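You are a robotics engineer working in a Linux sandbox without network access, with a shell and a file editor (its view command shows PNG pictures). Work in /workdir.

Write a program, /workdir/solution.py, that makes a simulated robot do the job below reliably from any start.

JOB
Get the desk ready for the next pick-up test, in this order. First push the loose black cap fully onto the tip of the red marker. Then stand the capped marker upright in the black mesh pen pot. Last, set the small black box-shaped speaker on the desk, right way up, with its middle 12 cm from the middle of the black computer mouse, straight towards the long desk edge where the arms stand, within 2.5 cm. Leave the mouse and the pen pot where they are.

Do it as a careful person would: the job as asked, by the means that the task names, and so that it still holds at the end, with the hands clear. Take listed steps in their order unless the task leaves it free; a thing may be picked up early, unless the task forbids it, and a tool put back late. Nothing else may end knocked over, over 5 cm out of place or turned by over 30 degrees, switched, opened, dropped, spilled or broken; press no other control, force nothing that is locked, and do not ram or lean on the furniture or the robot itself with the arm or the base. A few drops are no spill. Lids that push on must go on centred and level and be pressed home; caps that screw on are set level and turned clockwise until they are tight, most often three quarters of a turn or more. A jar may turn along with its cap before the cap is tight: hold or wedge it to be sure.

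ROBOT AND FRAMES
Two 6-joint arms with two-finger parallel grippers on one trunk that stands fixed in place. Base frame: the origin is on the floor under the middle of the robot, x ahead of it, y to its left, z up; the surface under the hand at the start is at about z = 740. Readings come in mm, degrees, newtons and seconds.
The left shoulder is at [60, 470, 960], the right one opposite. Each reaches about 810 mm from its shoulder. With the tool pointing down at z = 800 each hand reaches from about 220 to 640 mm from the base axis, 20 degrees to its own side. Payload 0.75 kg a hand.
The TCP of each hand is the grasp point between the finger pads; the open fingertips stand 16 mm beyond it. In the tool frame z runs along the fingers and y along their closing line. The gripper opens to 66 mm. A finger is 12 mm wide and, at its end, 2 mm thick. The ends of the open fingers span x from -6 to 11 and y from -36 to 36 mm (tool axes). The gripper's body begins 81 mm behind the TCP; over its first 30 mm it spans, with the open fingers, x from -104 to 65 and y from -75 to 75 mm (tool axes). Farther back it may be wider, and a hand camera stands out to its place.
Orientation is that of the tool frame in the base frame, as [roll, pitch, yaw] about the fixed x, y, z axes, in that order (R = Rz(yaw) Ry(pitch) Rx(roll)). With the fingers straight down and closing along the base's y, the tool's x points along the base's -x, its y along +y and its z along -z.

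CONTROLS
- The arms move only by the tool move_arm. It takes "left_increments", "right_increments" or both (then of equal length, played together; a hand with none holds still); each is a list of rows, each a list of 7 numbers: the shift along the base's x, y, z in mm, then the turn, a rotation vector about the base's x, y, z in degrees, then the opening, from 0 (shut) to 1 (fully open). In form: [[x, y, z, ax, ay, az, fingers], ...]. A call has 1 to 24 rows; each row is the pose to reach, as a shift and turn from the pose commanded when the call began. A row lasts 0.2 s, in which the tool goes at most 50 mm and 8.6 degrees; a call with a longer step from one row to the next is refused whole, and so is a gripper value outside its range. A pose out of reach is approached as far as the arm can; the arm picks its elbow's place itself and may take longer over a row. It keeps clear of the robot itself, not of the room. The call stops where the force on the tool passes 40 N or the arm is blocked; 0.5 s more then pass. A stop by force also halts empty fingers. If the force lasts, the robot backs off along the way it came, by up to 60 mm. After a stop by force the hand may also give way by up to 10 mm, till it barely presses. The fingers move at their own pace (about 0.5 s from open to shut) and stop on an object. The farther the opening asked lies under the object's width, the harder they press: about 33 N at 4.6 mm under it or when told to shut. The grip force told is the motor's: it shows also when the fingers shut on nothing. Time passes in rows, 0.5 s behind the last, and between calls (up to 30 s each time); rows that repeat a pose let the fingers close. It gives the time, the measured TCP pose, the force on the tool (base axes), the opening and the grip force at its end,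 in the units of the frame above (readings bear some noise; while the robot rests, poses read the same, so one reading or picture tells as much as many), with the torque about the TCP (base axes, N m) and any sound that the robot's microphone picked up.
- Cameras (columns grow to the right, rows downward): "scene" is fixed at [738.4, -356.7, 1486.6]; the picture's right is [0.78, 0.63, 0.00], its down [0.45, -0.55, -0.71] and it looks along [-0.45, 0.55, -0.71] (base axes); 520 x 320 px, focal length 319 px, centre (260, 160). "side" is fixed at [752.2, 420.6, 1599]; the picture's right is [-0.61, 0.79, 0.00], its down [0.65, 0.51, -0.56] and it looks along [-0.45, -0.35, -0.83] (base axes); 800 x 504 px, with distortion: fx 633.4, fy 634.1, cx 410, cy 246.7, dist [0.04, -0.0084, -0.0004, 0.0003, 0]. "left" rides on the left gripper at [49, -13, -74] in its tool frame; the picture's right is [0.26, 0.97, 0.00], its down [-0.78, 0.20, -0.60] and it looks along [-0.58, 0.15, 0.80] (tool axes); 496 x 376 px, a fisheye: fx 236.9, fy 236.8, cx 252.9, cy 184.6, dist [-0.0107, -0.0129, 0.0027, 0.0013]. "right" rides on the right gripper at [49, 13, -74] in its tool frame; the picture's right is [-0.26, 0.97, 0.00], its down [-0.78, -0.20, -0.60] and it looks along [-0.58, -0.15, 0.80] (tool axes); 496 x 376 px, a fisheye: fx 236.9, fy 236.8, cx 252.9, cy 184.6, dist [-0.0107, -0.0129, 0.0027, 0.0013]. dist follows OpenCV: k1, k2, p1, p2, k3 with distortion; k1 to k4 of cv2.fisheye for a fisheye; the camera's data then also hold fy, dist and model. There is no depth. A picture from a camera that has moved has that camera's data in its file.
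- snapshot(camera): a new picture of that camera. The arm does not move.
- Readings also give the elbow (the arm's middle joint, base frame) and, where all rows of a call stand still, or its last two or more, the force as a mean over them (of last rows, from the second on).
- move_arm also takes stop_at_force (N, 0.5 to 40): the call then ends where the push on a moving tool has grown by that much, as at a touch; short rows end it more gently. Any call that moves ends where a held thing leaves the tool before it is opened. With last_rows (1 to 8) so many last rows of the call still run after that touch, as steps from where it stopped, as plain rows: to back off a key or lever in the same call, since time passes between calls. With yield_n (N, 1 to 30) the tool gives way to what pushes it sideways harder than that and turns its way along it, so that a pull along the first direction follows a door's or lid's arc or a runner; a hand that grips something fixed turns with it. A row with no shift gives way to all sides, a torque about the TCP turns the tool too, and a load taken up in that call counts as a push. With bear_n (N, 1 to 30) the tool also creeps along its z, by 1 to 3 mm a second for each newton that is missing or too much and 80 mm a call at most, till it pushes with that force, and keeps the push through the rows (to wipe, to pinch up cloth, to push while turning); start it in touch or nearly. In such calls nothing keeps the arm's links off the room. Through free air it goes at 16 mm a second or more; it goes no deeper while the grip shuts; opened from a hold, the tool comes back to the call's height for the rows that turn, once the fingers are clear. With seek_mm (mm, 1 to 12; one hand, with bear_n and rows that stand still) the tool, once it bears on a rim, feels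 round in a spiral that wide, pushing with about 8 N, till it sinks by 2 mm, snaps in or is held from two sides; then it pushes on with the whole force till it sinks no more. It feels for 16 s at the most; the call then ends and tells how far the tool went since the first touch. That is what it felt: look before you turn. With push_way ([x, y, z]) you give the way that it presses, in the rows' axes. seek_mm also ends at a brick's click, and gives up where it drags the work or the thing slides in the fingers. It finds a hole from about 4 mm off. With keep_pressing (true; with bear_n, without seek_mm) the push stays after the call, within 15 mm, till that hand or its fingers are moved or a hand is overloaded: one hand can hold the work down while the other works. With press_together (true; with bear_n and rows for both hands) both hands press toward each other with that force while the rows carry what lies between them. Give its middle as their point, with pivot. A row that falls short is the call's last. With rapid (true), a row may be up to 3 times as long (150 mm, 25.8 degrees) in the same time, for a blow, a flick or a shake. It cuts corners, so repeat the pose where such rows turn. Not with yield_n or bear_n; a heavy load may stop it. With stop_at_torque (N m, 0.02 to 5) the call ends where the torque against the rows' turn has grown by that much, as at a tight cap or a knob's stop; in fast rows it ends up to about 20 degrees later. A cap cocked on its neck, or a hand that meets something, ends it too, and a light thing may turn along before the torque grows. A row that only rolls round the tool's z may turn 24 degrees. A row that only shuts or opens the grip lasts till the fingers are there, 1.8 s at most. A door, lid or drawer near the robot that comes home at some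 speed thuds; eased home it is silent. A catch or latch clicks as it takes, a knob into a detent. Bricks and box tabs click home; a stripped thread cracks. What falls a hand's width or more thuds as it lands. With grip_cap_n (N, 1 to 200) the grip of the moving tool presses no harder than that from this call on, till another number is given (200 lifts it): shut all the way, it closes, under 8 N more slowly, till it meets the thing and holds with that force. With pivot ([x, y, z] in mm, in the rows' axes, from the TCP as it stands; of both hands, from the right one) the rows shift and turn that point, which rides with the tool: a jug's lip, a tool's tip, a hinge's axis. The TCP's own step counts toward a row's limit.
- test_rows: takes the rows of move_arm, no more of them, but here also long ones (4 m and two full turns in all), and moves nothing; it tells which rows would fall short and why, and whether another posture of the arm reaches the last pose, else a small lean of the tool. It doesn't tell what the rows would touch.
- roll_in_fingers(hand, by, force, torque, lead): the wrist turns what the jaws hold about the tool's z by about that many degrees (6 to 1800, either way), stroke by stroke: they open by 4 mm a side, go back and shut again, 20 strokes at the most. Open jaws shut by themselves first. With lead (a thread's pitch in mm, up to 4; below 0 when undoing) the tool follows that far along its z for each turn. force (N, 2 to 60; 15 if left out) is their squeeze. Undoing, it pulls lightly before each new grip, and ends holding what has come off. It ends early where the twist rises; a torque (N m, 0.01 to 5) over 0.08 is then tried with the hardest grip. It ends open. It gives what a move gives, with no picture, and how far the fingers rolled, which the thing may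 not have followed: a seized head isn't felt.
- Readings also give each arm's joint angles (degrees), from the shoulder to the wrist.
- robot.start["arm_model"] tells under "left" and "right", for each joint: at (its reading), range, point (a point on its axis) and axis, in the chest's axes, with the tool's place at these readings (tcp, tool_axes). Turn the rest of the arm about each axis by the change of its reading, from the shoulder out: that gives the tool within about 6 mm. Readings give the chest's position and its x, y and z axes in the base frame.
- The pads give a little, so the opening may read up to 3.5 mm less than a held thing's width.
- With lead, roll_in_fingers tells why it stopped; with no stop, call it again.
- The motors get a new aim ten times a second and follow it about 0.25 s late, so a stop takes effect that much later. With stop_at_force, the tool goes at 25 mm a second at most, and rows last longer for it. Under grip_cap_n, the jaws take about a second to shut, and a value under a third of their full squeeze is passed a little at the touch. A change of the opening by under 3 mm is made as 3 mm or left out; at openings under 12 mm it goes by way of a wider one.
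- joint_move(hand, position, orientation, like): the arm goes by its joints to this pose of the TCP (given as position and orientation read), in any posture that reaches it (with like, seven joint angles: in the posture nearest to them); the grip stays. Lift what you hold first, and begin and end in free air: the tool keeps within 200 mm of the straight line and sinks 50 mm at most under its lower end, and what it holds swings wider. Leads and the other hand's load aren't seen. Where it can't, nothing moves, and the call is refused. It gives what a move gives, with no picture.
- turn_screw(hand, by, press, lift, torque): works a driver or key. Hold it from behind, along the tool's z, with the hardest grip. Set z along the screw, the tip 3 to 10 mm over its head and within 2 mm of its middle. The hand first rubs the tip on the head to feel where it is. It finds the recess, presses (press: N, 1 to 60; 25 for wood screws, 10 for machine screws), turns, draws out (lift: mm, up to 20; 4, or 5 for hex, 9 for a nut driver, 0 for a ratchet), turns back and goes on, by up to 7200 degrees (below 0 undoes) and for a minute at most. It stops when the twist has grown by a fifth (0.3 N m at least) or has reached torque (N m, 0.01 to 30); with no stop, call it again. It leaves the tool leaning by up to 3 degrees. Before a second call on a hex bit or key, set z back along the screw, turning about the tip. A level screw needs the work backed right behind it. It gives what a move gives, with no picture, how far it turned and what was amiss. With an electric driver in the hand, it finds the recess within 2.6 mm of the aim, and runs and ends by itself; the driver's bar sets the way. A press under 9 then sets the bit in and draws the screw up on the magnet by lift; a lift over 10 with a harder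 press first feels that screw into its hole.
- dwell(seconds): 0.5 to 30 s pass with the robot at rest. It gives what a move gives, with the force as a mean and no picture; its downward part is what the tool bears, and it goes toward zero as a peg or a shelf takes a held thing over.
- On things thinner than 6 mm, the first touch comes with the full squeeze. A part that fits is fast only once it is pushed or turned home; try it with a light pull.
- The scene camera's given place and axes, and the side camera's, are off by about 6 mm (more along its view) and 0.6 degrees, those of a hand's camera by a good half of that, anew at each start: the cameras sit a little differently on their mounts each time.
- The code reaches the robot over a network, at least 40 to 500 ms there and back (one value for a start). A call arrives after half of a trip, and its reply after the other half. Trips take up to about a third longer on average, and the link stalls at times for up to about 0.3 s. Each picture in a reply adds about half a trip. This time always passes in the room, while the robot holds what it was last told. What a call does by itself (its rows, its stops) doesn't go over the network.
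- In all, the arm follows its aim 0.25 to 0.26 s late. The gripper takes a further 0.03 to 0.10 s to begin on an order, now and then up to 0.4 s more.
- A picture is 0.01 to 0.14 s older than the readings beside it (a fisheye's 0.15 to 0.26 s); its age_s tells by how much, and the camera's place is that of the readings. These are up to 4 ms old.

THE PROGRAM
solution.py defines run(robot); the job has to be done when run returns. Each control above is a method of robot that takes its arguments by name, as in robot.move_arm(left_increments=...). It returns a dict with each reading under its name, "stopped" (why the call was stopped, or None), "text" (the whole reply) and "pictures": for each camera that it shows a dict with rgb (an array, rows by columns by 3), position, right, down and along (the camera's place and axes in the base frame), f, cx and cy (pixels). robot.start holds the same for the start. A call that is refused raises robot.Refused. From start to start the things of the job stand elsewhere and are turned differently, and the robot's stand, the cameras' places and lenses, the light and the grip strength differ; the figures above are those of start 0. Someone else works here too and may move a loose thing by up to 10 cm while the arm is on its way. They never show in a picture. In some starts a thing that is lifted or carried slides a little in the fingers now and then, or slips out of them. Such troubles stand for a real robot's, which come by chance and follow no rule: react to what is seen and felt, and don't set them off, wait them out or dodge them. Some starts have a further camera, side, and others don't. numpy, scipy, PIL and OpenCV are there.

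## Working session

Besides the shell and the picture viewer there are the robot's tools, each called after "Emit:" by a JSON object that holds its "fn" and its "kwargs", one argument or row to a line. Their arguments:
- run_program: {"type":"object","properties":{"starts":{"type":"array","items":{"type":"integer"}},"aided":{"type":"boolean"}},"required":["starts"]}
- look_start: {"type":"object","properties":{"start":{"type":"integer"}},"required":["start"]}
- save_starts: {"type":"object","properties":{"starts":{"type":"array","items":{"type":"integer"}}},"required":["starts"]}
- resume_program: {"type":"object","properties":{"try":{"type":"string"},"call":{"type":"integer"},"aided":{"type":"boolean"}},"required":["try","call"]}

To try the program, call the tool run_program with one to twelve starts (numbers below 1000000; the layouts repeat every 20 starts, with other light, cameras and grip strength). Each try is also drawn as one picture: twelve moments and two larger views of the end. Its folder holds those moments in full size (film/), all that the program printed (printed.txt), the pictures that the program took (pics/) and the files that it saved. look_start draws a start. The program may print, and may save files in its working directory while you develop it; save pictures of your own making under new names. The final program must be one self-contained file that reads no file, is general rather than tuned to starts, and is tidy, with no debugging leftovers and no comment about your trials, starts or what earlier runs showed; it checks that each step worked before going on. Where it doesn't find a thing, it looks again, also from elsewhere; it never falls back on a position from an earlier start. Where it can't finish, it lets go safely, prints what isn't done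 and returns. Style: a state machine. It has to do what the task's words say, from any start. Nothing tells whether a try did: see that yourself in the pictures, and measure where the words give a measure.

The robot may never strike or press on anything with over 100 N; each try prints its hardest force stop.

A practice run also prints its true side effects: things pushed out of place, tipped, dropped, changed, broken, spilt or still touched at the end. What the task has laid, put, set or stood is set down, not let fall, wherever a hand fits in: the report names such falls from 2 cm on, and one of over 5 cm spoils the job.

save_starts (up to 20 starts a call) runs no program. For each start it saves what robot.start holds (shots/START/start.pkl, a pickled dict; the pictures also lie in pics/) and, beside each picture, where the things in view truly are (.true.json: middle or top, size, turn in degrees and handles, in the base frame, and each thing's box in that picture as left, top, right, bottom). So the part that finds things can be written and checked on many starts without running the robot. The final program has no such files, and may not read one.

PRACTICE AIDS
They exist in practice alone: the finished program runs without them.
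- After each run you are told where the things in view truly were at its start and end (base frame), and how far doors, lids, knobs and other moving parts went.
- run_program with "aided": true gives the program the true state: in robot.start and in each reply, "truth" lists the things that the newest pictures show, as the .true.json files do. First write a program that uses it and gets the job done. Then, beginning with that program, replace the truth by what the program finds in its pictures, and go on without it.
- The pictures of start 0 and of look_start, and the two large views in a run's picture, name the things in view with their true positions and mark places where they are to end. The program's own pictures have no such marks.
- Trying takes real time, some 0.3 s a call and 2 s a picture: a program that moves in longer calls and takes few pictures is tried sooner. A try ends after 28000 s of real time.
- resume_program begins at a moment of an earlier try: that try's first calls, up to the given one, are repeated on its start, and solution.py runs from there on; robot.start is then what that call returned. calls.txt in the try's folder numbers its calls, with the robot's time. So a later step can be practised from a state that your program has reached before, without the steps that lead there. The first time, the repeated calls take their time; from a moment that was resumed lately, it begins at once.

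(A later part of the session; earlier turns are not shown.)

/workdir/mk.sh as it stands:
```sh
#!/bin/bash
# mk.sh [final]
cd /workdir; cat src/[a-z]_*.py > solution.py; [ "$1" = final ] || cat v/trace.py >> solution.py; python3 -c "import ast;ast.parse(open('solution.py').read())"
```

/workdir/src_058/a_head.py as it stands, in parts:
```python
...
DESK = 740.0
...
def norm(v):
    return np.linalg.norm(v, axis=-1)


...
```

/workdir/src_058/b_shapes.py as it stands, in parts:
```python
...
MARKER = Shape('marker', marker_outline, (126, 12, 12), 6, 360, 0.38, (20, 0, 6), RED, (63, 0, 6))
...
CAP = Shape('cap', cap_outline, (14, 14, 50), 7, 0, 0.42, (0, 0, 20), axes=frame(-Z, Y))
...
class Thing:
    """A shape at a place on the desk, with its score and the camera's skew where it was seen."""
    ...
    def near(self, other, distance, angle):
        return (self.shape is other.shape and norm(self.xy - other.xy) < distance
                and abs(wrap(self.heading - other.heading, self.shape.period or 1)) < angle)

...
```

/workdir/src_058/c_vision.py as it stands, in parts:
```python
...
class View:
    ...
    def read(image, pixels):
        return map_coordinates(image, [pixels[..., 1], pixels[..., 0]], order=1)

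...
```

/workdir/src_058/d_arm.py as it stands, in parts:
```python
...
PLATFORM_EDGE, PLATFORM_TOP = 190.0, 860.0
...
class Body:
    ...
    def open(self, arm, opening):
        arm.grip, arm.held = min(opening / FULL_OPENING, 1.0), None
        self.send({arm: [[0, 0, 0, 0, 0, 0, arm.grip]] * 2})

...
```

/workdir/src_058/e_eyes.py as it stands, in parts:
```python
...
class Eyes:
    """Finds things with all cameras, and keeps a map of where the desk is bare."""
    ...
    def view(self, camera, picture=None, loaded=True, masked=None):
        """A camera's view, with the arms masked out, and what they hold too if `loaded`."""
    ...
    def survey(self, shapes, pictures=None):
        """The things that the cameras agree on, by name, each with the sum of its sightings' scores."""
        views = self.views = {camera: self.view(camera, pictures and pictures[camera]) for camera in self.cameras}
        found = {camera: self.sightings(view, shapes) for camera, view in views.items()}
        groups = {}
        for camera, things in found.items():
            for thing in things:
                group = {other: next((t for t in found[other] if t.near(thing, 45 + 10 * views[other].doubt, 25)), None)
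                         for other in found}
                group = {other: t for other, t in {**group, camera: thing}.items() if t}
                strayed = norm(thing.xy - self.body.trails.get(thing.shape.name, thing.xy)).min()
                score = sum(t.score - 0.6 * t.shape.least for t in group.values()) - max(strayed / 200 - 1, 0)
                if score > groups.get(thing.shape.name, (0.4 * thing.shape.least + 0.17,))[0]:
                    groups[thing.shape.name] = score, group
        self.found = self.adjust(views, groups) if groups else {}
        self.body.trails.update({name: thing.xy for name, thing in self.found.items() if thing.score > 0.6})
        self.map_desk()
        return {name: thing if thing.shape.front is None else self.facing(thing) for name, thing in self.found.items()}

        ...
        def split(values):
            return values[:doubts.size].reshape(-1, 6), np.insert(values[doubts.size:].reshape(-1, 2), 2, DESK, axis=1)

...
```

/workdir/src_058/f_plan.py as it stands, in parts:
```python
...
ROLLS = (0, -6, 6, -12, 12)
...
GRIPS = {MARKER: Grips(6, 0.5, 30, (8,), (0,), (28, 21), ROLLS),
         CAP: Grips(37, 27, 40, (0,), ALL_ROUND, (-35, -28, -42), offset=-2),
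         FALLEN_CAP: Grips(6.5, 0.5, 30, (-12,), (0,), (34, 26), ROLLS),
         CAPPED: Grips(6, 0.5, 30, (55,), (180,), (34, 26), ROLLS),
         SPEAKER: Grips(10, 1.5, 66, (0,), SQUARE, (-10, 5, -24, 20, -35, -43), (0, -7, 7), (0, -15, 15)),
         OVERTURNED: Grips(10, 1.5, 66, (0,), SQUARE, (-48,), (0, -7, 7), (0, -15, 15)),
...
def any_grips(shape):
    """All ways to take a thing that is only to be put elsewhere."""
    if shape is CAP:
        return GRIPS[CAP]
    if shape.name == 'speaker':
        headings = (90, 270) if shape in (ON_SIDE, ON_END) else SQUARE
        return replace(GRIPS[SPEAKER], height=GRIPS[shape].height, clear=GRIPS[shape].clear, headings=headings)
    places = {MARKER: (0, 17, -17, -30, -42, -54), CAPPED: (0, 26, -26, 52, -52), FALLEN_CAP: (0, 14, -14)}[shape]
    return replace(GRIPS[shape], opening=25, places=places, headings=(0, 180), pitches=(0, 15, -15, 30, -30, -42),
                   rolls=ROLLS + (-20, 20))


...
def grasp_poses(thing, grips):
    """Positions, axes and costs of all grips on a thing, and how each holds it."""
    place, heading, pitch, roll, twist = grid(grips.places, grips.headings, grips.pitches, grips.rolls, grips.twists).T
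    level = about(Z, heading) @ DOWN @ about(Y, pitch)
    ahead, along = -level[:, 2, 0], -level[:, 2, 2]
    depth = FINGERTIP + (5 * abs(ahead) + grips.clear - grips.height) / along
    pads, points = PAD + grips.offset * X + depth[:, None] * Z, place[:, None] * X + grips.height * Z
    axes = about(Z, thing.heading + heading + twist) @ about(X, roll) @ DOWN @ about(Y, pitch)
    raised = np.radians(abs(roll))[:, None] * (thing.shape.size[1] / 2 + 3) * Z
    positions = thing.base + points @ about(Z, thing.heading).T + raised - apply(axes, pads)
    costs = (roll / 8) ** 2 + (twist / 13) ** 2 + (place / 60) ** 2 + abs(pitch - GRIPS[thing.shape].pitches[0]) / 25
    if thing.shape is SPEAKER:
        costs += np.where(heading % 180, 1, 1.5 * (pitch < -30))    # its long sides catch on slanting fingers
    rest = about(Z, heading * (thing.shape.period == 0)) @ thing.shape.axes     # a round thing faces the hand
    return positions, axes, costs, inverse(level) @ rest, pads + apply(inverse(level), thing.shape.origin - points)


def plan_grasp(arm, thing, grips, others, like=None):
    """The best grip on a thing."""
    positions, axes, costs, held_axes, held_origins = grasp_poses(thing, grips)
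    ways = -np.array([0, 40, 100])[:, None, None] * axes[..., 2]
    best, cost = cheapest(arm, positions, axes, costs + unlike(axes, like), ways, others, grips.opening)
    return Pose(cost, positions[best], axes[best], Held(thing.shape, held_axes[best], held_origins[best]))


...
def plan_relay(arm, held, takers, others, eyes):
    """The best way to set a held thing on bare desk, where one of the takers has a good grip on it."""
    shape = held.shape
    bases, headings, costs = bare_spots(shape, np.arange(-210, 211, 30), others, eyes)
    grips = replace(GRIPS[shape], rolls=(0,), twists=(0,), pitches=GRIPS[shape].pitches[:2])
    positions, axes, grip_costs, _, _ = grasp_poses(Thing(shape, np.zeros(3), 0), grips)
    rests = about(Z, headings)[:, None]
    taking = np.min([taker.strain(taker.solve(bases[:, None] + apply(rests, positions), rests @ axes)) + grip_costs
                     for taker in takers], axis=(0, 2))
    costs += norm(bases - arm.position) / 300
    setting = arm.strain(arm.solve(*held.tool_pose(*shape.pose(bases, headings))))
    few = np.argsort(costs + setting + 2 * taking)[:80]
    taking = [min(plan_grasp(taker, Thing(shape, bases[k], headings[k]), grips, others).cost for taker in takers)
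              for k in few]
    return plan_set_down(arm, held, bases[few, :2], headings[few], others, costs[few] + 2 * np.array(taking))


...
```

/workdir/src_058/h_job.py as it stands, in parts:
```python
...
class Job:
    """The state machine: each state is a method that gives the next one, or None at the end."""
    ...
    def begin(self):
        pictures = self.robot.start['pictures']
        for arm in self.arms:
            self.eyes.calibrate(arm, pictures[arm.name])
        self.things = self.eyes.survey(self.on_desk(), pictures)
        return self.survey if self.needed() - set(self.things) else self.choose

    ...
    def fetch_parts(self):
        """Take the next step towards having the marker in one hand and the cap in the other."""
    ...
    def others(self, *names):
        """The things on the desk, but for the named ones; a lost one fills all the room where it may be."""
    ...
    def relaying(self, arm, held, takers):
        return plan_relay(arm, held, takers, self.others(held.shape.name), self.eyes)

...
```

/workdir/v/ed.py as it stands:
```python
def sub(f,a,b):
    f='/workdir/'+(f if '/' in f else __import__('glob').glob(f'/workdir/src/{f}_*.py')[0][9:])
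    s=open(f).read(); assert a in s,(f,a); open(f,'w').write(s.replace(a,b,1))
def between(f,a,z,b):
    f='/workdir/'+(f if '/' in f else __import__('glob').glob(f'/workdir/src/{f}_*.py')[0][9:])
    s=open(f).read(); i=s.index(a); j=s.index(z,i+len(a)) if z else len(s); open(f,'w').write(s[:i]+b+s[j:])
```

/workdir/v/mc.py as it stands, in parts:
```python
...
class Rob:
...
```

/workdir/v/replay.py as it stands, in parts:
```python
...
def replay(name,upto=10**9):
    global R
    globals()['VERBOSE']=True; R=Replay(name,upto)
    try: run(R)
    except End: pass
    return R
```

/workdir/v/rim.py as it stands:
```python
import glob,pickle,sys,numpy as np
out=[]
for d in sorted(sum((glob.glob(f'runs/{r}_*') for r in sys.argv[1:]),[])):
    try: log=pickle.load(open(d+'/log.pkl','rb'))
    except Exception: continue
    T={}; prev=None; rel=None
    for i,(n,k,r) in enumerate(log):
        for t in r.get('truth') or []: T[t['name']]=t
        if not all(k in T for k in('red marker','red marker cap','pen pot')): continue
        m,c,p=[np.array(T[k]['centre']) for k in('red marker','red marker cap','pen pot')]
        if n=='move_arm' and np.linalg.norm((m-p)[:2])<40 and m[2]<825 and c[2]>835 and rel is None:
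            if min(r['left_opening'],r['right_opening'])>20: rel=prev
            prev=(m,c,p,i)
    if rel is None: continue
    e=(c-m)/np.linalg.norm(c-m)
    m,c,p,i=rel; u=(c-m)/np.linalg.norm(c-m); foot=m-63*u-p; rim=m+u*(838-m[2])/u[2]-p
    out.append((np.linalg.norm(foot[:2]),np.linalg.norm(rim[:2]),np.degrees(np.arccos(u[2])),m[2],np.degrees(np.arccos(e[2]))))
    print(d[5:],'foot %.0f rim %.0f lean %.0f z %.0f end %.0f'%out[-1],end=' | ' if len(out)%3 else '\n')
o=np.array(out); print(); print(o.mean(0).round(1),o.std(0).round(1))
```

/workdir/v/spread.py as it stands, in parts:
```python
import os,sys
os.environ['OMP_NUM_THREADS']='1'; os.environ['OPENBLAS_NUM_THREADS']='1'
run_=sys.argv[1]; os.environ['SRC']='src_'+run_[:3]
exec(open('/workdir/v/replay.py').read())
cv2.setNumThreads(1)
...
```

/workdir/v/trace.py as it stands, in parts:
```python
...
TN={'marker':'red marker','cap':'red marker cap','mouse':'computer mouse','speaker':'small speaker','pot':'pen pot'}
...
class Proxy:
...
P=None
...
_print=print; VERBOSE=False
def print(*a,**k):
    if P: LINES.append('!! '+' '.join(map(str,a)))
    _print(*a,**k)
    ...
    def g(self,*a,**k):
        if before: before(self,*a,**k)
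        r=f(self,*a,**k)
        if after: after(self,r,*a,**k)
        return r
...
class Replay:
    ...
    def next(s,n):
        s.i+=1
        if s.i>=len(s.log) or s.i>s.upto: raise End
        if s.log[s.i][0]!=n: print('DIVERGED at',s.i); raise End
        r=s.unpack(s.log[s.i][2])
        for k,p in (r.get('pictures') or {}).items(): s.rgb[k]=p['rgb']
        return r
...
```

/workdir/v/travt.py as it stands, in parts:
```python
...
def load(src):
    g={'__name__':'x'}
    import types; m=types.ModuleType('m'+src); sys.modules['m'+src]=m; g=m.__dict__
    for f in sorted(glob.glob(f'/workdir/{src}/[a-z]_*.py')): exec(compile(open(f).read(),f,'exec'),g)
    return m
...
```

```bash
cd /workdir; python3 - <<'E'
exec(open('/workdir/v/ed.py').read())
sub('e','''        groups = {}
        for camera, things in found.items():
            for thing in things:
                group = {other: next((t for t in found[other] if t.near(thing, 45 + 10 * views[other].doubt, 25)), None)
                         for other in found}
''','''        groups, merits, slack = {}, {}, {camera: 45 + 10 * view.doubt for camera, view in views.items()}
        for camera, things in found.items():
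            for thing in things:
                group = {other: next((t for t in found[other] if t.near(thing, slack[other], 25)), None)
                         for other in found}
''')
sub('e','''                if score > groups.get(thing.shape.name, (0.4 * thing.shape.least + 0.17,))[0]:
                    groups[thing.shape.name] = score, group
''','''                merit = score - 0.2 * sum((norm(t.xy - thing.xy) / slack[other]) ** 2 for other, t in group.items())
                if score > 0.4 * thing.shape.least + 0.17 and merit > merits.get(thing.shape.name, -np.inf):
                    groups[thing.shape.name], merits[thing.shape.name] = (score, group), merit
''')
sub('f','''    costs += norm(bases - arm.position) / 300
''','''    costs += norm(bases - arm.position) / 300 + np.maximum(PLATFORM_EDGE + 150 - bases[:, 0], 0) / 10
''')
sub('f','''    """The best way to set a held thing on bare desk, where one of the takers has a good grip on it."""
''','''    """The best way to set a held thing on bare desk, well off the platform, where a taker has a good grip on it."""
''')
sub('f','''                   rolls=ROLLS + (-20, 20))
''','''                   rolls=ROLLS + (-20, 20), twists=(0, -25, 25))
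''')
sub('f','''    costs = (roll / 8) ** 2 + (twist / 13) ** 2 + (place / 60) ** 2 + abs(pitch - GRIPS[thing.shape].pitches[0]) / 25
''','''    costs = (roll / 8) ** 2 + (place / 60) ** 2 + abs(pitch - GRIPS[thing.shape].pitches[0]) / 25
    costs += (twist / (13 if thing.shape.name == 'speaker' else 6)) ** 2    # a long thing swings out as it lines up
''')
E
diff -r src src_058; cat > /tmp/t.py <<'E'
exec(open('/workdir/v/mc.py').read().split("def one")[0])
import time
J=Job(Rob(18)); J.take=lambda r:print(r.name,r.arm.name,r.cost,r.takers)
for f in ('/tmp/t298.pkl','/tmp/t298b.pkl'):
    J.things={n:Thing(globals()[s],b,h) for n,(s,b,h) in pickle.load(open(f,'rb')).items()}
    if 'b' in f: J.things['cap']=Thing(CAP,np.array([500,-72,DESK]),0); print(J.things['marker'].base,J.things['marker'].heading)
    t=time.time(); J.fetch_parts(); print(time.time()-t)
for k in (1,10,18,13):
    J=Job(Rob(k)); J.begin(); th=J.things['marker']
    for a in J.arms:
        p=plan_grasp(a,th,any_grips(MARKER),J.others('marker'))
        if np.isfinite(p.cost):
            a.position=p.position
            for t in J.arms:
                q=J.relaying(a,p.held,[t]); o=q.position+q.axes@(p.held.origin-63*p.held.axes[:,0]); print(k,a.name,round(p.cost,1),'->',t.name,round(q.cost,1),o.round())
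E
python3 /tmp/t.py
```

```text
diff -r src/e_eyes.py src_058/e_eyes.py
61c61
<         groups, merits, slack = {}, {}, {camera: 45 + 10 * view.doubt for camera, view in views.items()}
---
>         groups = {}
64c64
<                 group = {other: next((t for t in found[other] if t.near(thing, slack[other], 25)), None)
---
>                 group = {other: next((t for t in found[other] if t.near(thing, 45 + 10 * views[other].doubt, 25)), None)
69,71c69,70
<                 merit = score - 0.2 * sum((norm(t.xy - thing.xy) / slack[other]) ** 2 for other, t in group.items())
<                 if score > 0.4 * thing.shape.least + 0.17 and merit > merits.get(thing.shape.name, -np.inf):
<                     groups[thing.shape.name], merits[thing.shape.name] = (score, group), merit
---
>                 if score > groups.get(thing.shape.name, (0.4 * thing.shape.least + 0.17,))[0]:
>                     groups[thing.shape.name] = score, group
diff -r src/f_plan.py src_058/f_plan.py
50c50
<                    rolls=ROLLS + (-20, 20), twists=(0, -25, 25))
---
>                    rolls=ROLLS + (-20, 20))
94,95c94
<     costs = (roll / 8) ** 2 + (place / 60) ** 2 + abs(pitch - GRIPS[thing.shape].pitches[0]) / 25
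<     costs += (twist / (13 if thing.shape.name == 'speaker' else 6)) ** 2    # a long thing swings out as it lines up
---
>     costs = (roll / 8) ** 2 + (twist / 13) ** 2 + (place / 60) ** 2 + abs(pitch - GRIPS[thing.shape].pitches[0]) / 25
149c148
<     """The best way to set a held thing on bare desk, well off the platform, where a taker has a good grip on it."""
---
>     """The best way to set a held thing on bare desk, where one of the takers has a good grip on it."""
157c156
<     costs += norm(bases - arm.position) / 300 + np.maximum(PLATFORM_EDGE + 150 - bases[:, 0], 0) / 10
---
>     costs += norm(bases - arm.position) / 300
cap right 1.5387666692531385 None
0.37686610221862793
[ 204.69972314 -108.3965358   740.        ] 258.19744635032595
marker left 45.947227542990184 [<__main__.Arm object at 0x7f3d83b01160>]
0.7023634910583496
1 left 1.5 -> left 1.1 [350. 210. 746.]
1 left 1.5 -> right 3.3 [ 350. -120.  746.]
1 right 1.4 -> left 5.6 [320. -90. 746.]
1 right 1.4 -> right 0.5 [ 350. -120.  746.]
10 left 15.4 -> left 1.0 [500. 180. 746.]
10 left 15.4 -> right 21.6 [470.  30. 746.]
10 right 1.6 -> left 25.5 [ 290. -150.  746.]
10 right 1.6 -> right 6.3 [ 290. -210.  746.]
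18 left 5.8 -> left 1.8 [350. 180. 746.]
18 left 5.8 -> right 2.2 [ 350. -180.  746.]
18 right 3.8 -> left 12.1 [ 320. -150.  746.]
18 right 3.8 -> right 0.6 [ 350. -210.  746.]
13 left 0.4 -> left 1.6 [350. -60. 746.]
13 left 0.4 -> right 1.0 [410. -60. 746.]
13 right 2.2 -> left 2.7 [440. -30. 746.]
13 right 2.2 -> right 0.5 [380. -30. 746.]
```

```bash
cd /workdir; ./mk.sh; cp -r src src_059; grep -v sightings /tmp/spread.txt | cut -c1-170; grep -c sightings /tmp/spread.txt
```

```text
14
```

Emit:
{"fn": "run_program", "kwargs": {
  "starts": [298,358,378,341,330,350],
  "aided": true
}}

```text
start 298: the program ran to its end; ended at 589 s after 318 calls; force stops 0; side effects: none; picture: runs/059_start298/film.png
truly, at the start (base frame, mm): red marker middle [413.0, -50.0, 746.0], turned -90.0 degrees; pen pot middle [405.0, 29.0, 789.0], turned -83.0 degrees; small speaker middle [632.0, 80.0, 750.0], turned 54.0 degrees; desk top [595.0, -400.0, 740.0], turned -90.0 degrees; computer mouse middle [467.0, -124.0, 760.0], turned -89.0 degrees; main mouse button middle [493.0, -111.0, 763.0], turned to -0.0 degrees (shut 0.0, open 2.0); menu mouse button middle [497.0, -136.0, 762.0], turned to -0.0 degrees (shut 0.0, open 2.0); scroll wheel middle [498.0, -123.0, 761.0], turned to -0.0 degrees (shut 0.0, open 360.0); red marker cap middle [500.0, -70.0, 765.0], turned -90.0 degrees
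truly, at the end (base frame, mm): red marker middle [383.0, 22.0, 807.0], turned -162.0 degrees; pen pot middle [405.0, 29.0, 789.0], turned -83.0 degrees; small speaker middle [349.0, -127.0, 750.0], turned 50.0 degrees; desk top [595.0, -400.0, 740.0], turned -90.0 degrees; computer mouse middle [467.0, -124.0, 760.0], turned -89.0 degrees; red marker cap middle [374.0, 19.0, 856.0], turned 72.0 degrees; menu mouse button middle [497.0, -136.0, 762.0], turned to -0.0 degrees (shut 0.0, open 2.0); scroll wheel middle [498.0, -123.0, 761.0], turned to -0.0 degrees (shut 0.0, open 360.0); main mouse button middle [493.0, -111.0, 763.0], turned to -0.0 degrees (shut 0.0, open 2.0); mouse mat middle [520.0, 270.0, 742.0], turned -87.0 degrees; small usb plug middle [592.0, -412.0, 772.0], turned -2.0 degrees; board usb socket middle [591.0, -449.0, 772.0], slid to 0.0 (shut 0.0, open 0.0); usb cable middle [665.0, -285.0, 747.0]; round power plug middle [645.0, -434.0, 774.0], turned -2.0 degrees; board power socket middle [645.0, -450.0, 774.0], slid to 0.0 (shut 0.0, open 0.0); seventh lead plug middle [626.0, -489.0, 785.0], turned -92.0 degrees
truly, parts that move: main mouse button turns from 0 (shut) to 2 (open) degrees: -0 at the start, -0 to -0 on the way, -0 at the end; menu mouse button turns from 0 (shut) to 2 (open) degrees: -0 at the start, -0 to -0 on the way, -0 at the end; scroll wheel turns from 0 (shut) to 360 (open) degrees: -0 at the start, -0 to -0 on the way, -0 at the end; board power socket slides from 0 (shut) to 0 (open) mm: 0 at the start, 0 to 0 on the way, 0 at the end; forward arrow key slides from 0 (shut) to 2 (open) mm: -0 at the start, -0 to -0 on the way, -0 at the end; second ctrl key slides from 0 (shut) to 2 (open) mm: -0 at the start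, -0 to -0 on the way, -0 at the end; second alt key slides from 0 (shut) to 2 (open) mm: -0 at the start, -0 to -0 on the way, -0 at the end; down arrow key slides from 0 (shut) to 2 (open) mm: -0 at the start, -0 to -0 on the way, -0 at the end
fetch_parts: moved meanwhile: marker
survey: moved meanwhile: marker
The desk is ready.
319 calls, picks ['cap', 'marker', 'marker', 'cap', 'speaker'] pecks 1

start 358: the program ran to its end; ended at 544 s after 307 calls; force stops 0; side effects: none; picture: runs/059_start358/film.png
truly, at the start (base frame, mm): red marker middle [413.0, -50.0, 746.0], turned -90.0 degrees; pen pot middle [405.0, 29.0, 789.0], turned -83.0 degrees; small speaker middle [632.0, 80.0, 750.0], turned 54.0 degrees; desk top [595.0, -400.0, 740.0], turned -90.0 degrees; computer mouse middle [467.0, -124.0, 760.0], turned -89.0 degrees; menu mouse button middle [497.0, -136.0, 762.0], turned to -0.0 degrees (shut 0.0, open 2.0); main mouse button middle [493.0, -111.0, 763.0], turned to -0.0 degrees (shut 0.0, open 2.0); red marker cap middle [500.0, -70.0, 765.0], turned -90.0 degrees; mouse mat middle [520.0, 270.0, 742.0], turned -87.0 degrees; small usb plug middle [592.0, -412.0, 772.0], turned -2.0 degrees; usb cable middle [665.0, -285.0, 747.0]
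truly, at the end (base frame, mm): red marker middle [399.0, 5.0, 807.0], turned 161.0 degrees; pen pot middle [405.0, 29.0, 789.0], turned -83.0 degrees; small speaker middle [345.0, -129.0, 750.0], turned 37.0 degrees; desk top [595.0, -400.0, 740.0], turned -90.0 degrees; computer mouse middle [467.0, -124.0, 760.0], turned -89.0 degrees; red marker cap middle [396.0, -2.0, 857.0], turned -93.0 degrees; mouse mat middle [520.0, 270.0, 742.0], turned -87.0 degrees; small usb plug middle [592.0, -412.0, 772.0], turned -2.0 degrees; menu mouse button middle [497.0, -136.0, 762.0], turned to -0.0 degrees (shut 0.0, open 2.0); main mouse button middle [493.0, -111.0, 763.0], turned to -0.0 degrees (shut 0.0, open 2.0); round power plug middle [645.0, -434.0, 774.0], turned -2.0 degrees; seventh lead plug middle [626.0, -489.0, 785.0], turned -92.0 degrees; board power socket middle [645.0, -450.0, 774.0], slid to 0.0 (shut 0.0, open 0.0); green circuit board middle [626.0, -493.0, 769.0], turned -92.0 degrees; usb cable middle [665.0, -285.0, 747.0]; second board lead middle [629.0, -574.0, 812.0]
truly, parts that move: menu mouse button turns from 0 (shut) to 2 (open) degrees: -0 at the start, -0 to -0 on the way, -0 at the end; main mouse button turns from 0 (shut) to 2 (open) degrees: -0 at the start, -0 to -0 on the way, -0 at the end; board power socket slides from 0 (shut) to 0 (open) mm: 0 at the start, 0 to 0 on the way, 0 at the end; scroll wheel turns from 0 (shut) to 360 (open) degrees: -0 at the start, -0 to -0 on the way, -0 at the end; down arrow key slides from 0 (shut) to 2 (open) mm: -0 at the start, -0 to -0 on the way, -0 at the end; forward arrow key slides from 0 (shut) to 2 (open) mm: -0 at the start, -0 to -0 on the way, -0 at the end; back arrow key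 slides from 0 (shut) to 2 (open) mm: -0 at the start, -0 to -0 on the way, -0 at the end; second ctrl key slides from 0 (shut) to 2 (open) mm: -0 at the start, -0 to -0 on the way, -0 at the end
pass_on: the marker has slipped out of the right hand
The desk is ready.
308 calls, picks ['marker', 'marker', 'marker', 'cap', 'speaker'] pecks 1

start 378: the program ran to its end; ended at 440 s after 254 calls; force stops 0; side effects: none; picture: runs/059_start378/film.png
truly, at the start (base frame, mm): red marker middle [413.0, -50.0, 746.0], turned -90.0 degrees; pen pot middle [405.0, 29.0, 789.0], turned -83.0 degrees; small speaker middle [632.0, 80.0, 750.0], turned 54.0 degrees; desk top [595.0, -400.0, 740.0], turned -90.0 degrees; computer mouse middle [467.0, -124.0, 760.0], turned -89.0 degrees; main mouse button middle [493.0, -111.0, 763.0], turned to -0.0 degrees (shut 0.0, open 2.0); menu mouse button middle [497.0, -136.0, 762.0], turned to -0.0 degrees (shut 0.0, open 2.0); scroll wheel middle [498.0, -123.0, 761.0], turned to -0.0 degrees (shut 0.0, open 360.0); red marker cap middle [500.0, -70.0, 765.0], turned -90.0 degrees
truly, at the end (base frame, mm): red marker middle [386.0, 15.0, 807.0], turned -137.0 degrees; pen pot middle [405.0, 29.0, 789.0], turned -83.0 degrees; small speaker middle [348.0, -133.0, 750.0], turned 51.0 degrees; desk top [595.0, -400.0, 740.0], turned -90.0 degrees; computer mouse middle [467.0, -124.0, 760.0], turned -89.0 degrees; red marker cap middle [378.0, 8.0, 856.0], turned -123.0 degrees; menu mouse button middle [497.0, -136.0, 762.0], turned to -0.0 degrees (shut 0.0, open 2.0); scroll wheel middle [498.0, -123.0, 761.0], turned to -0.0 degrees (shut 0.0, open 360.0); main mouse button middle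 [493.0, -111.0, 763.0], turned to -0.0 degrees (shut 0.0, open 2.0); mouse mat middle [520.0, 270.0, 742.0], turned -87.0 degrees; small usb plug middle [592.0, -412.0, 772.0], turned -2.0 degrees; usb cable middle [665.0, -285.0, 747.0]; round power plug middle [645.0, -434.0, 774.0], turned -2.0 degrees; board power socket middle [645.0, -450.0, 774.0], slid to 0.0 (shut 0.0, open 0.0); seventh lead plug middle [626.0, -488.0, 785.0], turned -92.0 degrees; eighth lead plug middle [619.0, -500.0, 785.0], turned -92.0 degrees
truly, parts that move: main mouse button turns from 0 (shut) to 2 (open) degrees: -0 at the start, -0 to -0 on the way, -0 at the end; menu mouse button turns from 0 (shut) to 2 (open) degrees: -0 at the start, -0 to -0 on the way, -0 at the end; scroll wheel turns from 0 (shut) to 360 (open) degrees: -0 at the start, -0 to -0 on the way, -0 at the end; back arrow key slides from 0 (shut) to 2 (open) mm: -0 at the start, -0 to -0 on the way, -0 at the end; down arrow key slides from 0 (shut) to 2 (open) mm: -0 at the start, -0 to -0 on the way, -0 at the end; forward arrow key slides from 0 (shut) to 2 (open) mm: -0 at the start, -0 to -0 on the way, -0 at the end; second ctrl key slides from 0 (shut) to 2 (open) mm: -0 at the start, -0 to -0 on the way, -0 at the end; second alt key slides from 0 (shut) to 2 (open) mm: -0 at the start, -0 to -0 on the way, -0 at the end
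place_speaker: moved meanwhile: pot
The desk is ready.
255 calls, picks ['marker', 'marker', 'cap', 'speaker'] pecks 1

start 341: the program ran to its end; ended at 688 s after 420 calls; force stops 0; side effects: none; picture: runs/059_start341/film.png
truly, at the start (base frame, mm): red marker middle [413.0, 0.0, 746.0], turned -90.0 degrees; pen pot middle [437.0, 79.0, 789.0], turned 167.0 degrees; small speaker middle [646.0, 113.0, 750.0], turned 170.0 degrees; desk top [595.0, -350.0, 740.0], turned -90.0 degrees; computer mouse middle [505.0, -84.0, 760.0], turned -89.0 degrees; red marker cap middle [500.0, -20.0, 765.0], turned -90.0 degrees; menu mouse button middle [535.0, -96.0, 762.0], turned to -0.0 degrees (shut 0.0, open 2.0); main mouse button middle [531.0, -71.0, 763.0], turned to -0.0 degrees (shut 0.0, open 2.0); scroll wheel middle [536.0, -83.0, 761.0], turned to -0.0 degrees (shut 0.0, open 360.0); mouse mat middle [520.0, 320.0, 742.0], turned -87.0 degrees; small usb plug middle [592.0, -362.0, 772.0], turned -2.0 degrees; usb cable middle [665.0, -235.0, 747.0]
truly, at the end (base frame, mm): red marker middle [423.0, 72.0, 807.0], turned -142.0 degrees; pen pot middle [438.0, 80.0, 789.0], turned 167.0 degrees; small speaker middle [391.0, -86.0, 750.0], turned 162.0 degrees; desk top [595.0, -350.0, 740.0], turned -90.0 degrees; computer mouse middle [505.0, -84.0, 760.0], turned -89.0 degrees; red marker cap middle [423.0, 72.0, 857.0], turned -155.0 degrees; mouse mat middle [520.0, 320.0, 742.0], turned -87.0 degrees; menu mouse button middle [535.0, -96.0, 762.0], turned to -0.0 degrees (shut 0.0, open 2.0); scroll wheel middle [536.0, -83.0, 761.0], turned to -0.0 degrees (shut 0.0, open 360.0); main mouse button middle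 [531.0, -71.0, 763.0], turned to -0.0 degrees (shut 0.0, open 2.0); small usb plug middle [592.0, -362.0, 772.0], turned -2.0 degrees; round power plug middle [645.0, -384.0, 774.0], turned -2.0 degrees; usb cable middle [665.0, -235.0, 747.0]; board power socket middle [645.0, -400.0, 774.0], slid to 0.0 (shut 0.0, open 0.0); green circuit board middle [626.0, -443.0, 769.0], turned -92.0 degrees; wide tape strip middle [550.0, -526.0, 740.0], turned -90.0 degrees
truly, parts that move: menu mouse button turns from 0 (shut) to 2 (open) degrees: -0 at the start, -0 to -0 on the way, -0 at the end; main mouse button turns from 0 (shut) to 2 (open) degrees: -0 at the start, -0 to -0 on the way, -0 at the end; scroll wheel turns from 0 (shut) to 360 (open) degrees: -0 at the start, -0 to -0 on the way, -0 at the end; board power socket slides from 0 (shut) to 0 (open) mm: 0 at the start, 0 to 0 on the way, 0 at the end; board usb socket slides from 0 (shut) to 0 (open) mm: 0 at the start, 0 to 0 on the way, 0 at the end; second charger bay slides from 0 (shut) to 0 (open) mm: -0 at the start, -0 to -0 on the way, -0 at the end; first charger bay slides from 0 (shut) to 0 (open) mm: -0 at the start, -0 to -0 on the way, -0 at the end; forward arrow key slides from 0 (shut) to 2 (open) mm: -0 at the start, -0 to -0 on the way, -0 at the end
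fetch_parts: moved meanwhile: marker
fetch_parts: moved meanwhile: mouse, pot, cap
cap_marker: the hand cameras have lost sight of the cap or the marker
place_speaker: moved meanwhile: mouse
The desk is ready.
421 calls, picks ['marker', 'marker', 'cap', 'speaker', 'speaker'] pecks 2

start 330: the program ran to its end; ended at 525 s after 288 calls; force stops 0; side effects: none; picture: runs/059_start330/film.png
truly, at the start (base frame, mm): red marker middle [413.0, -50.0, 746.0], turned -90.0 degrees; pen pot middle [330.0, 43.0, 789.0], turned -43.0 degrees; small speaker middle [571.0, 5.0, 750.0], turned -35.0 degrees; desk top [595.0, -400.0, 740.0], turned -90.0 degrees; computer mouse middle [429.0, -190.0, 760.0], turned -89.0 degrees; main mouse button middle [455.0, -177.0, 763.0], turned to -0.0 degrees (shut 0.0, open 2.0); menu mouse button middle [459.0, -202.0, 762.0], turned to -0.0 degrees (shut 0.0, open 2.0); scroll wheel middle [460.0, -189.0, 761.0], turned to -0.0 degrees (shut 0.0, open 360.0); red marker cap middle [500.0, -70.0, 765.0], turned -90.0 degrees; mouse mat middle [520.0, 270.0, 742.0], turned -87.0 degrees; small usb plug middle [592.0, -412.0, 772.0], turned -2.0 degrees; usb cable middle [665.0, -285.0, 747.0]; round power plug middle [645.0, -434.0, 774.0], turned -2.0 degrees
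truly, at the end (base frame, mm): red marker middle [342.0, 64.0, 807.0], turned -113.0 degrees; pen pot middle [330.0, 43.0, 789.0], turned -43.0 degrees; small speaker middle [304.0, -179.0, 750.0], turned -171.0 degrees; desk top [595.0, -400.0, 740.0], turned -90.0 degrees; computer mouse middle [429.0, -190.0, 760.0], turned -89.0 degrees; red marker cap middle [345.0, 72.0, 857.0], turned -12.0 degrees; menu mouse button middle [459.0, -202.0, 762.0], turned to -0.0 degrees (shut 0.0, open 2.0); main mouse button middle [455.0, -177.0, 763.0], turned to -0.0 degrees (shut 0.0, open 2.0); scroll wheel middle [460.0, -189.0, 761.0], turned to -0.0 degrees (shut 0.0, open 360.0); mouse mat middle [520.0, 270.0, 742.0], turned -87.0 degrees; small usb plug middle [592.0, -412.0, 772.0], turned -2.0 degrees; usb cable middle [665.0, -285.0, 747.0]; round power plug middle [645.0, -434.0, 774.0], turned -2.0 degrees
truly, parts that move: main mouse button turns from 0 (shut) to 2 (open) degrees: -0 at the start, -0 to -0 on the way, -0 at the end; menu mouse button turns from 0 (shut) to 2 (open) degrees: -0 at the start, -0 to -0 on the way, -0 at the end; scroll wheel turns from 0 (shut) to 360 (open) degrees: -0 at the start, -0 to -0 on the way, -0 at the end; board power socket slides from 0 (shut) to 0 (open) mm: 0 at the start, 0 to 0 on the way, 0 at the end; second charger bay slides from 0 (shut) to 0 (open) mm: -0 at the start, -0 to -0 on the way, -0 at the end; first charger bay slides from 0 (shut) to 0 (open) mm: -0 at the start, -0 to -0 on the way, -0 at the end; space key slides from 0 (shut) to 2 (open) mm: -0 at the start, -0 to -0 on the way, -0 at the end; alt key slides from 0 (shut) to 2 (open) mm: -0 at the start, -0 to -0 on the way, -0 at the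 end
fetch_parts: moved meanwhile: marker
The desk is ready.
289 calls, picks ['marker', 'marker', 'cap', 'speaker'] pecks 1

start 350: the program ran to its end; ended at 428 s after 282 calls; force stops 0; side effects: none; picture: runs/059_start350/film.png
truly, at the start (base frame, mm): red marker middle [413.0, -50.0, 746.0], turned -90.0 degrees; pen pot middle [330.0, 43.0, 789.0], turned -43.0 degrees; small speaker middle [571.0, 5.0, 750.0], turned -35.0 degrees; desk top [595.0, -400.0, 740.0], turned -90.0 degrees; computer mouse middle [429.0, -190.0, 760.0], turned -89.0 degrees; main mouse button middle [455.0, -177.0, 763.0], turned to -0.0 degrees (shut 0.0, open 2.0); menu mouse button middle [459.0, -202.0, 762.0], turned to -0.0 degrees (shut 0.0, open 2.0); scroll wheel middle [460.0, -189.0, 761.0], turned to -0.0 degrees (shut 0.0, open 360.0); red marker cap middle [500.0, -70.0, 765.0], turned -90.0 degrees; mouse mat middle [520.0, 270.0, 742.0], turned -87.0 degrees; small usb plug middle [592.0, -412.0, 772.0], turned -2.0 degrees; usb cable middle [665.0, -285.0, 747.0]; round power plug middle [645.0, -434.0, 774.0], turned -2.0 degrees
truly, at the end (base frame, mm): red marker middle [319.0, 21.0, 807.0], turned -119.0 degrees; pen pot middle [330.0, 43.0, 789.0], turned -43.0 degrees; small speaker middle [309.0, -190.0, 750.0], turned -142.0 degrees; desk top [595.0, -400.0, 740.0], turned -90.0 degrees; computer mouse middle [429.0, -190.0, 760.0], turned -89.0 degrees; red marker cap middle [315.0, 14.0, 857.0], turned -144.0 degrees; menu mouse button middle [459.0, -202.0, 762.0], turned to -0.0 degrees (shut 0.0, open 2.0); main mouse button middle [455.0, -177.0, 763.0], turned to -0.0 degrees (shut 0.0, open 2.0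); scroll wheel middle [460.0, -189.0, 761.0], turned to -0.0 degrees (shut 0.0, open 360.0); mouse mat middle [520.0, 270.0, 742.0], turned -87.0 degrees; small usb plug middle [592.0, -412.0, 772.0], turned -2.0 degrees; usb cable middle [665.0, -285.0, 747.0]; round power plug middle [645.0, -434.0, 774.0], turned -2.0 degrees; board power socket middle [645.0, -450.0, 774.0], slid to 0.0 (shut 0.0, open 0.0); seventh lead plug middle [626.0, -489.0, 785.0], turned -92.0 degrees; eighth lead plug middle [618.0, -500.0, 785.0], turned -92.0 degrees
truly, parts that move: main mouse button turns from 0 (shut) to 2 (open) degrees: -0 at the start, -0 to -0 on the way, -0 at the end; menu mouse button turns from 0 (shut) to 2 (open) degrees: -0 at the start, -0 to -0 on the way, -0 at the end; scroll wheel turns from 0 (shut) to 360 (open) degrees: -0 at the start, -0 to -0 on the way, -0 at the end; board power socket slides from 0 (shut) to 0 (open) mm: 0 at the start, 0 to 0 on the way, 0 at the end; back arrow key slides from 0 (shut) to 2 (open) mm: -0 at the start, -0 to -0 on the way, -0 at the end; second alt key slides from 0 (shut) to 2 (open) mm: -0 at the start, -0 to -0 on the way, -0 at the end; second ctrl key slides from 0 (shut) to 2 (open) mm: -0 at the start, -0 to -0 on the way, -0 at the end; space key slides from 0 (shut) to 2 (open) mm: -0 at the start, -0 to -0 on the way, -0 at the end
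The desk is ready.
283 calls, picks ['marker', 'cap', 'speaker', 'speaker'] pecks 8
```

```bash
cd /workdir; grep -v sightings /tmp/spread.txt | cut -c1-170; grep -c sightings /tmp/spread.txt; for r in 059_start341 059_start378 058_start321; do echo $r; grep -B3 -A0 -E 'moved meanwhile: (pot|mouse)' runs/$r/trace.txt | cut -c1-150; done; sed -n '/== cap_marker/,/== stand_marker/p' runs/059_start350/trace.txt | cut -c1-95; python3 v/rim.py 058 059
```

```text
19
059_start341
[102 210s] == take cap right 1.7 (-35,) []
[105 210s]    seen mou 0.50 e8 | pot 0.45 e9 | spe 0.59 e9 | cap 0.49 e9
[109 218s]    seen mou 0.47 e24 | pot 0.32 e27 | spe 0.55 e23 | cap 0.49 e26
!! fetch_parts: moved meanwhile: mouse, pot, cap
--
[315 532s]    shut left 33.7 21.3
[316 535s] == place_speaker
[319 535s]    seen mou 0.48 e24
!! place_speaker: moved meanwhile: mouse
059_start378
[207 367s]    shut left 44.3 33.2
[208 370s] == place_speaker
[211 370s]    seen pot 0.33 e28
!! place_speaker: moved meanwhile: pot
058_start321
[229 391s] == place_speaker
[232 391s]    seen mou 0.42 e18
[238 406s]    seen mou 0.46 e18 | pot 0.32 e20
!! place_speaker: moved meanwhile: pot
[50 90s] == cap_marker
[51 90s]    in_fingers [(0.86, array([ 1.2, -0.2,  0.8,  2.4, -0.1])), (0.73, array([-1.6, -0. 
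[52 90s]    in_fingers [(0.72, array([-0.4,  0.4, -0.3, -0.6,  0.8])), (0.71, array([-0.7,  0.4
[55 90s]    seen mou 0.96 e5 | spe 1.08 e4
[60 102s]    seen mou 0.54 e10 | pot 0.68 e10 | spe 0.53 e10
[65 113s]    seen mou 0.52 e10 | pot 1.09 e11 | spe 0.52 e11
[74 123s]    look 0.72 0.34 0.55 0.33 off [ 22.4   7.8 -17.8] t4.1 true d 20 dp [-1.4  8.2 -7.9
[78 126s]    look 0.71 0.45 0.48 0.13 off [18.2 -0.5  0.6] t0.3 true d 17 dp [-1.5  7.  -7.2] s
[82 128s]    look 0.71 0.44 0.48 0.33 off [10.7 -0.2  0.3] t0.7 true d 9 dp [-1.7  6.7 -7.4] sk
[86 131s]    look 0.70 0.48 0.54 0.45 off [ 1.  -0.9 -0. ] t2.5 true d 0 dp [-2.4  4.3 -6.5] sk
[90 134s]    look 0.61 0.52 0.42 0.60 off [-7.9 -1.1 -0.3] t0.5 true d -7 dp [-1.7  2.6 -6. ] s
[91 137s]    stroke -19 [-14.8  -1.1   0.8] [0.1, 3.7, -0.4]
[92 140s]    stroke -19 [-14.8  -0.9  -0.6] [-3.4, 4.7, -0.7]
[93 142s]    stroke -19 [-14.7   0.3  -1. ] [-3.8, 7.0, -1.6]
[94 145s]    stroke -19 [-14.8  -1.2   0.3] [-1.0, 5.8, 1.6]
[95 146s]    stroke -7 [-9.3  0.2 -0.2] [1.4, -2.3, -1.0]
[99 148s]    look 0.62 0.50 0.44 0.64 off [-8.9 -0.1 -0.7] t0.3 true d -10 dp [-1.5  2.5 -6.1] 
[100 152s]    stroke -19 [-14.8  -1.4  -1.3] [10.5, -1.1, -1.7]
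[101 154s]    stroke -19 [-14.7  -0.6  -2.5] [14.0, -3.8, -3.0]
[102 157s]    stroke -19 [-14.6  -0.9  -0.3] [6.4, 0.7, -3.4]
[103 160s]    stroke -19 [-18.3   0.3  -0.8] [0.8, 0.7, -2.1]
[104 161s]    stroke -27 [-25.2   0.8  -0.3] [1.0, 1.2, -2.1]
[105 162s]    squeeze 5 [-36.5   1.2  -0.8] [16.0, 18.0]
[106 164s]    heard snap
[106 164s]    squeeze 12 [-37.2   1.   -0.5] [15.0, 22.0]
[107 166s]    squeeze 8 [-37.7   1.1  -0.6] [24.0, 16.0]
[108 167s]    squeeze 0 [-37.6   1.2  -0.7] [18.0, 8.0]
[111 168s]    look 0.31 0.41 0.43 0.81 off [-38.6   0.1  -0.1] t0.4 true d -38 dp [-1.3  0.3 -6
[114 172s]    in_fingers [(0.61, array([ 0.6, -0. ,  0.2, -0.1,  0.5])), (0.62, array([ 0.4,  0
[114 172s] == stand_marker
058_start302 foot 12 rim 21 lean 5 z 807 end 10 | 058_start310 foot 10 rim 19 lean 6 z 807 end 10 | 058_start313 foot 12 rim 17 lean 3 z 807 end 0
058_start321 foot 14 rim 23 lean 6 z 808 end 9 | 058_start338 foot 11 rim 22 lean 7 z 807 end 11 | 059_start298 foot 11 rim 23 lean 7 z 807 end 11
059_start330 foot 14 rim 21 lean 5 z 807 end 10 | 059_start341 foot 17 rim 20 lean 3 z 807 end 0 | 059_start350 foot 13 rim 23 lean 6 z 807 end 9
059_start358 foot 15 rim 21 lean 4 z 807 end 9 | 059_start378 foot 9 rim 21 lean 7 z 807 end 12 | 
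[ 12.5  21.1   5.3 807.1   8.3] [2.2 1.8 1.5 0.3 4. ]
```

```bash
cd /workdir; kill -- -$(cat /tmp/bash_jobs.1000/86920d07e030/pid); cat > v/adj.py <<'E'
import os,sys
os.environ['OMP_NUM_THREADS']='1'; os.environ['OPENBLAS_NUM_THREADS']='1'
run_=sys.argv[1]; os.environ['SRC']='src_'+run_[:3]
exec(open('/workdir/v/replay.py').read())
cv2.setNumThreads(1)
NOSIDE=run_[:3] in('056','057','058','059')
import io,contextlib
OUT=[]; REC=[]
_a=Eyes.adjust
class Lite:
    def __init__(s,v): s.eye,s.skew,s.pivot=v.eye,v.skew,getattr(v,'pivot',None)
def adjust(self,views,groups):
    r=_a(self,views,groups)
    OUT.append(f'[{len(P.log)-1}] err {self.errors["scene"]} '+' | '.join(f'{n[:3]} e{norm(r[n].xy-P.T[TN[n]]["centre"][:2]):.0f} '+' '.join(f'{c[0]}{(t.xy-P.T[TN[n]]["centre"][:2]).round().astype(int)}'.replace(' ',',').replace(',,',',').replace('[,','[') for c,t in g.items()) for n,(s,g) in groups.items()))
    return r
Eyes.adjust=adjust
with contextlib.redirect_stdout(io.StringIO()):
    try: replay(run_,int(sys.argv[2]))
    except BaseException as e: pass
_print('\n'.join(OUT[-int(sys.argv[3]):]))
E
(python3 v/spread.py 058_start298 | cut -c1-150 | head -8) & python3 v/adj.py 059_start341 118 7 | cut -c1-260; wait; grep -n "^class View" -A62 src/c_vision.py
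```

```text
[80] err [-3.3 -4.2  3.2 -0.1  0.8  0.3] mou e11 s[4,-8] l[-17,51] | pot e11 s[5,-6] l[-13,16] | spe e11 s[6,-6] l[7,15] | cap e12 s[5,-7] | mar e11 s[8,-6] l[9,13]
[84] err [-4.8  1.5  4.   0.1  0.6 -0.1] mou e5 s[5,-11] | pot e6 s[5,-9] l[-11,18] | spe e7 s[7,-8] | cap e6 s[6,-10] | mar e10 s[8,-9] l[-12,,2]
[89] err [-5.6  0.   5.8  0.   0.8  0.1] mou e4 s[5,1] | pot e2 s[6,3] l[-7,5] | spe e2 s[7,2] | cap e3 s[6,1] | mar e0 s[10,3] l[-4,1]
[105] err [-3.9  0.2  3.7 -0.   0.5 -0. ] mou e8 s[-2,-4] | pot e9 s[-2,-1] l[-5,5] | spe e9 s[1,-1] | cap e9 s[-1,-3]
[109] err [0. 0. 0. 0. 0. 0.] mou e24 s[7,-1] | pot e27 s[9,0] | spe e23 s[9,-1] | cap e26 s[9,-1]
[113] err [-0.  0.  0.  0.  0.  0.] mou e24 s[24,1] | pot e27 s[27,1] | spe e23 s[23,0] | cap e25 s[25,1]
[117] err [-3.6 -0.3  4.  -0.1  0.5 -0.1] mou e7 s[24,1] r[13,4] | pot e8 s[27,1] | spe e10 s[23,0] r[23,20] | cap e7 s[25,1] r[20,14]
058_start298 [91] tilt 0 old FALLEN_CAP 0.93 sc24 le84 ri49 -> new CAP 0.82 sc7 le36 ri16
058_start298 [94] tilt 0 old FALLEN_CAP 0.97 sc21 le85 ri50 -> new CAP 0.82 sc4 le40 ri15
058_start298 [97] tilt 0 old FALLEN_CAP 0.96 sc22 le82 ri49 -> new CAP 0.83 sc5 le37 ri14
058_start298 [100] tilt 0 old FALLEN_CAP 0.98 sc22 le83 ri48 -> new CAP 0.85 sc5 le33 ri15
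058_start298 [103] tilt 0 old FALLEN_CAP 0.96 sc24 le83 ri48 -> new CAP 0.83 sc6 le34 ri15
058_start298 [106] tilt 0 old FALLEN_CAP 0.94 sc24 le80 ri49 -> new CAP 0.82 sc6 le34 ri14
058_start298 [109] tilt 0 old FALLEN_CAP 0.95 sc23 le81 ri49 -> new CAP 0.81 sc6 le32 ri15
058_start298 [112] tilt 0 old FALLEN_CAP 0.96 sc23 le78 ri50 -> new CAP 0.83 sc6 le32 ri15
7:class View:
8-    """One picture, as maps of what is black, what is red and what the robot does not hide.
9-
10-    The camera may truly be turned about `pivot`; `skew` is the best guess of that turn.
11-    """
12-
13-    def __init__(self, picture, axes, eye, pivot=None, skew=np.zeros(3), doubt=0.0):
14-        self.axes, self.eye = axes, eye
15-        self.focal = np.array([picture['f'], picture.get('fy', picture['f'])], float)
16-        self.centre = np.array([picture['cx'], picture['cy']], float)
17-        self.fisheye = picture.get('model') == 'fisheye'
18-        self.dist = np.array(picture.get('dist', np.zeros(5)), float)
19-        self.pivot = self.eye if pivot is None else pivot
20-        self.skew, self.doubt = skew, doubt
21-        rgb = cv2.GaussianBlur(np.asarray(picture['rgb'], np.float32), (0, 0), 0.6)
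22-        red, green, blue = np.moveaxis(rgb, -1, 0)
23-        value = rgb.max(-1)
24-        redness = (red - np.maximum(green, blue)) / (red + green + 25)
25-        wood = (red > 1.12 * blue) & (redness < 0.22) & (value > 0.55 * np.percentile(value, 97))
26-        bright, tint = (np.median(value[wood]), np.median(redness[wood])) if wood.sum() > 500 else (190.0, 0.08)
27-        self.light = value / bright
28-        self.maps = [np.clip((0.72 - self.light) / 0.42, 0, 1), np.clip((redness - tint - 0.07) / 0.28, 0, 1)]
29-        self.open = np.zeros(value.shape, np.float32)
30-        self.open[1:-1, 1:-1] = 1
31-        if self.fisheye:
32-            rows, columns = np.indices(value.shape)
33-            self.open[np.hypot(columns - self.centre[0], rows - self.centre[1]) > 1.03 * self.focal[0]] = 0
34-
35-    def project(self, points):
36-        v = (points - self.eye) @ self.axes
37-        k = self.dist
38-        if self.fisheye:
39-            radius = np.hypot(v[..., 0], v[..., 1]) + 1e-9
40-            angle = np.arctan2(radius, v[..., 2])
41-            a = np.minimum(angle, 1.4) ** 2
42-            flat = v[..., :2] * (angle * (1 + a * (k[0] + a * (k[1] + a * (k[2] + a * k[3])))) / radius)[..., None]
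43-        else:
44-            x, y = np.moveaxis(v[..., :2] / np.maximum(v[..., 2:], 1), -1, 0)
45-            r = np.minimum(x * x + y * y, 2)
46-            gain = 1 + r * (k[0] + r * (k[1] + r * k[4]))
47-            flat = np.stack([x * gain + 2 * k[2] * x * y + k[3] * (r + 2 * x * x),
48-                             y * gain + k[2] * (r + 2 * y * y) + 2 * k[3] * x * y], -1)
49-        return flat * self.focal + self.centre
50-
51-    def unskew(self, axes, origin, skew):
52-        """Where a true pose appears to be, if the camera is truly turned by `skew`."""
53-        back = turn(-skew)
54-        return back @ axes, self.pivot + apply(back, origin - self.pivot)
55-
56-    def hide(self, centres, radii):
57-        """Mark what lies behind these spheres as not seen."""
58-        depths = (centres - self.eye) @ self.axes[:, 2]
59-        ranges = norm(centres - self.eye)
60-        for pixel, radius, depth, far in zip(self.project(centres), radii, depths, ranges):
61-            if depth > 0.3 * far and far > 1.5 * radius:
62-                size = self.focal[0] * radius / (far if self.fisheye else depth)
63-                cv2.circle(self.open, (int(pixel[0]), int(pixel[1])), int(size + 1.5), 0, -1)
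64-
65-    @staticmethod
66-    def read(image, pixels):
67-        return map_coordinates(image, [pixels[..., 1], pixels[..., 0]], order=1)
68-
69-    def colour_at(self, colours, pixels):
```

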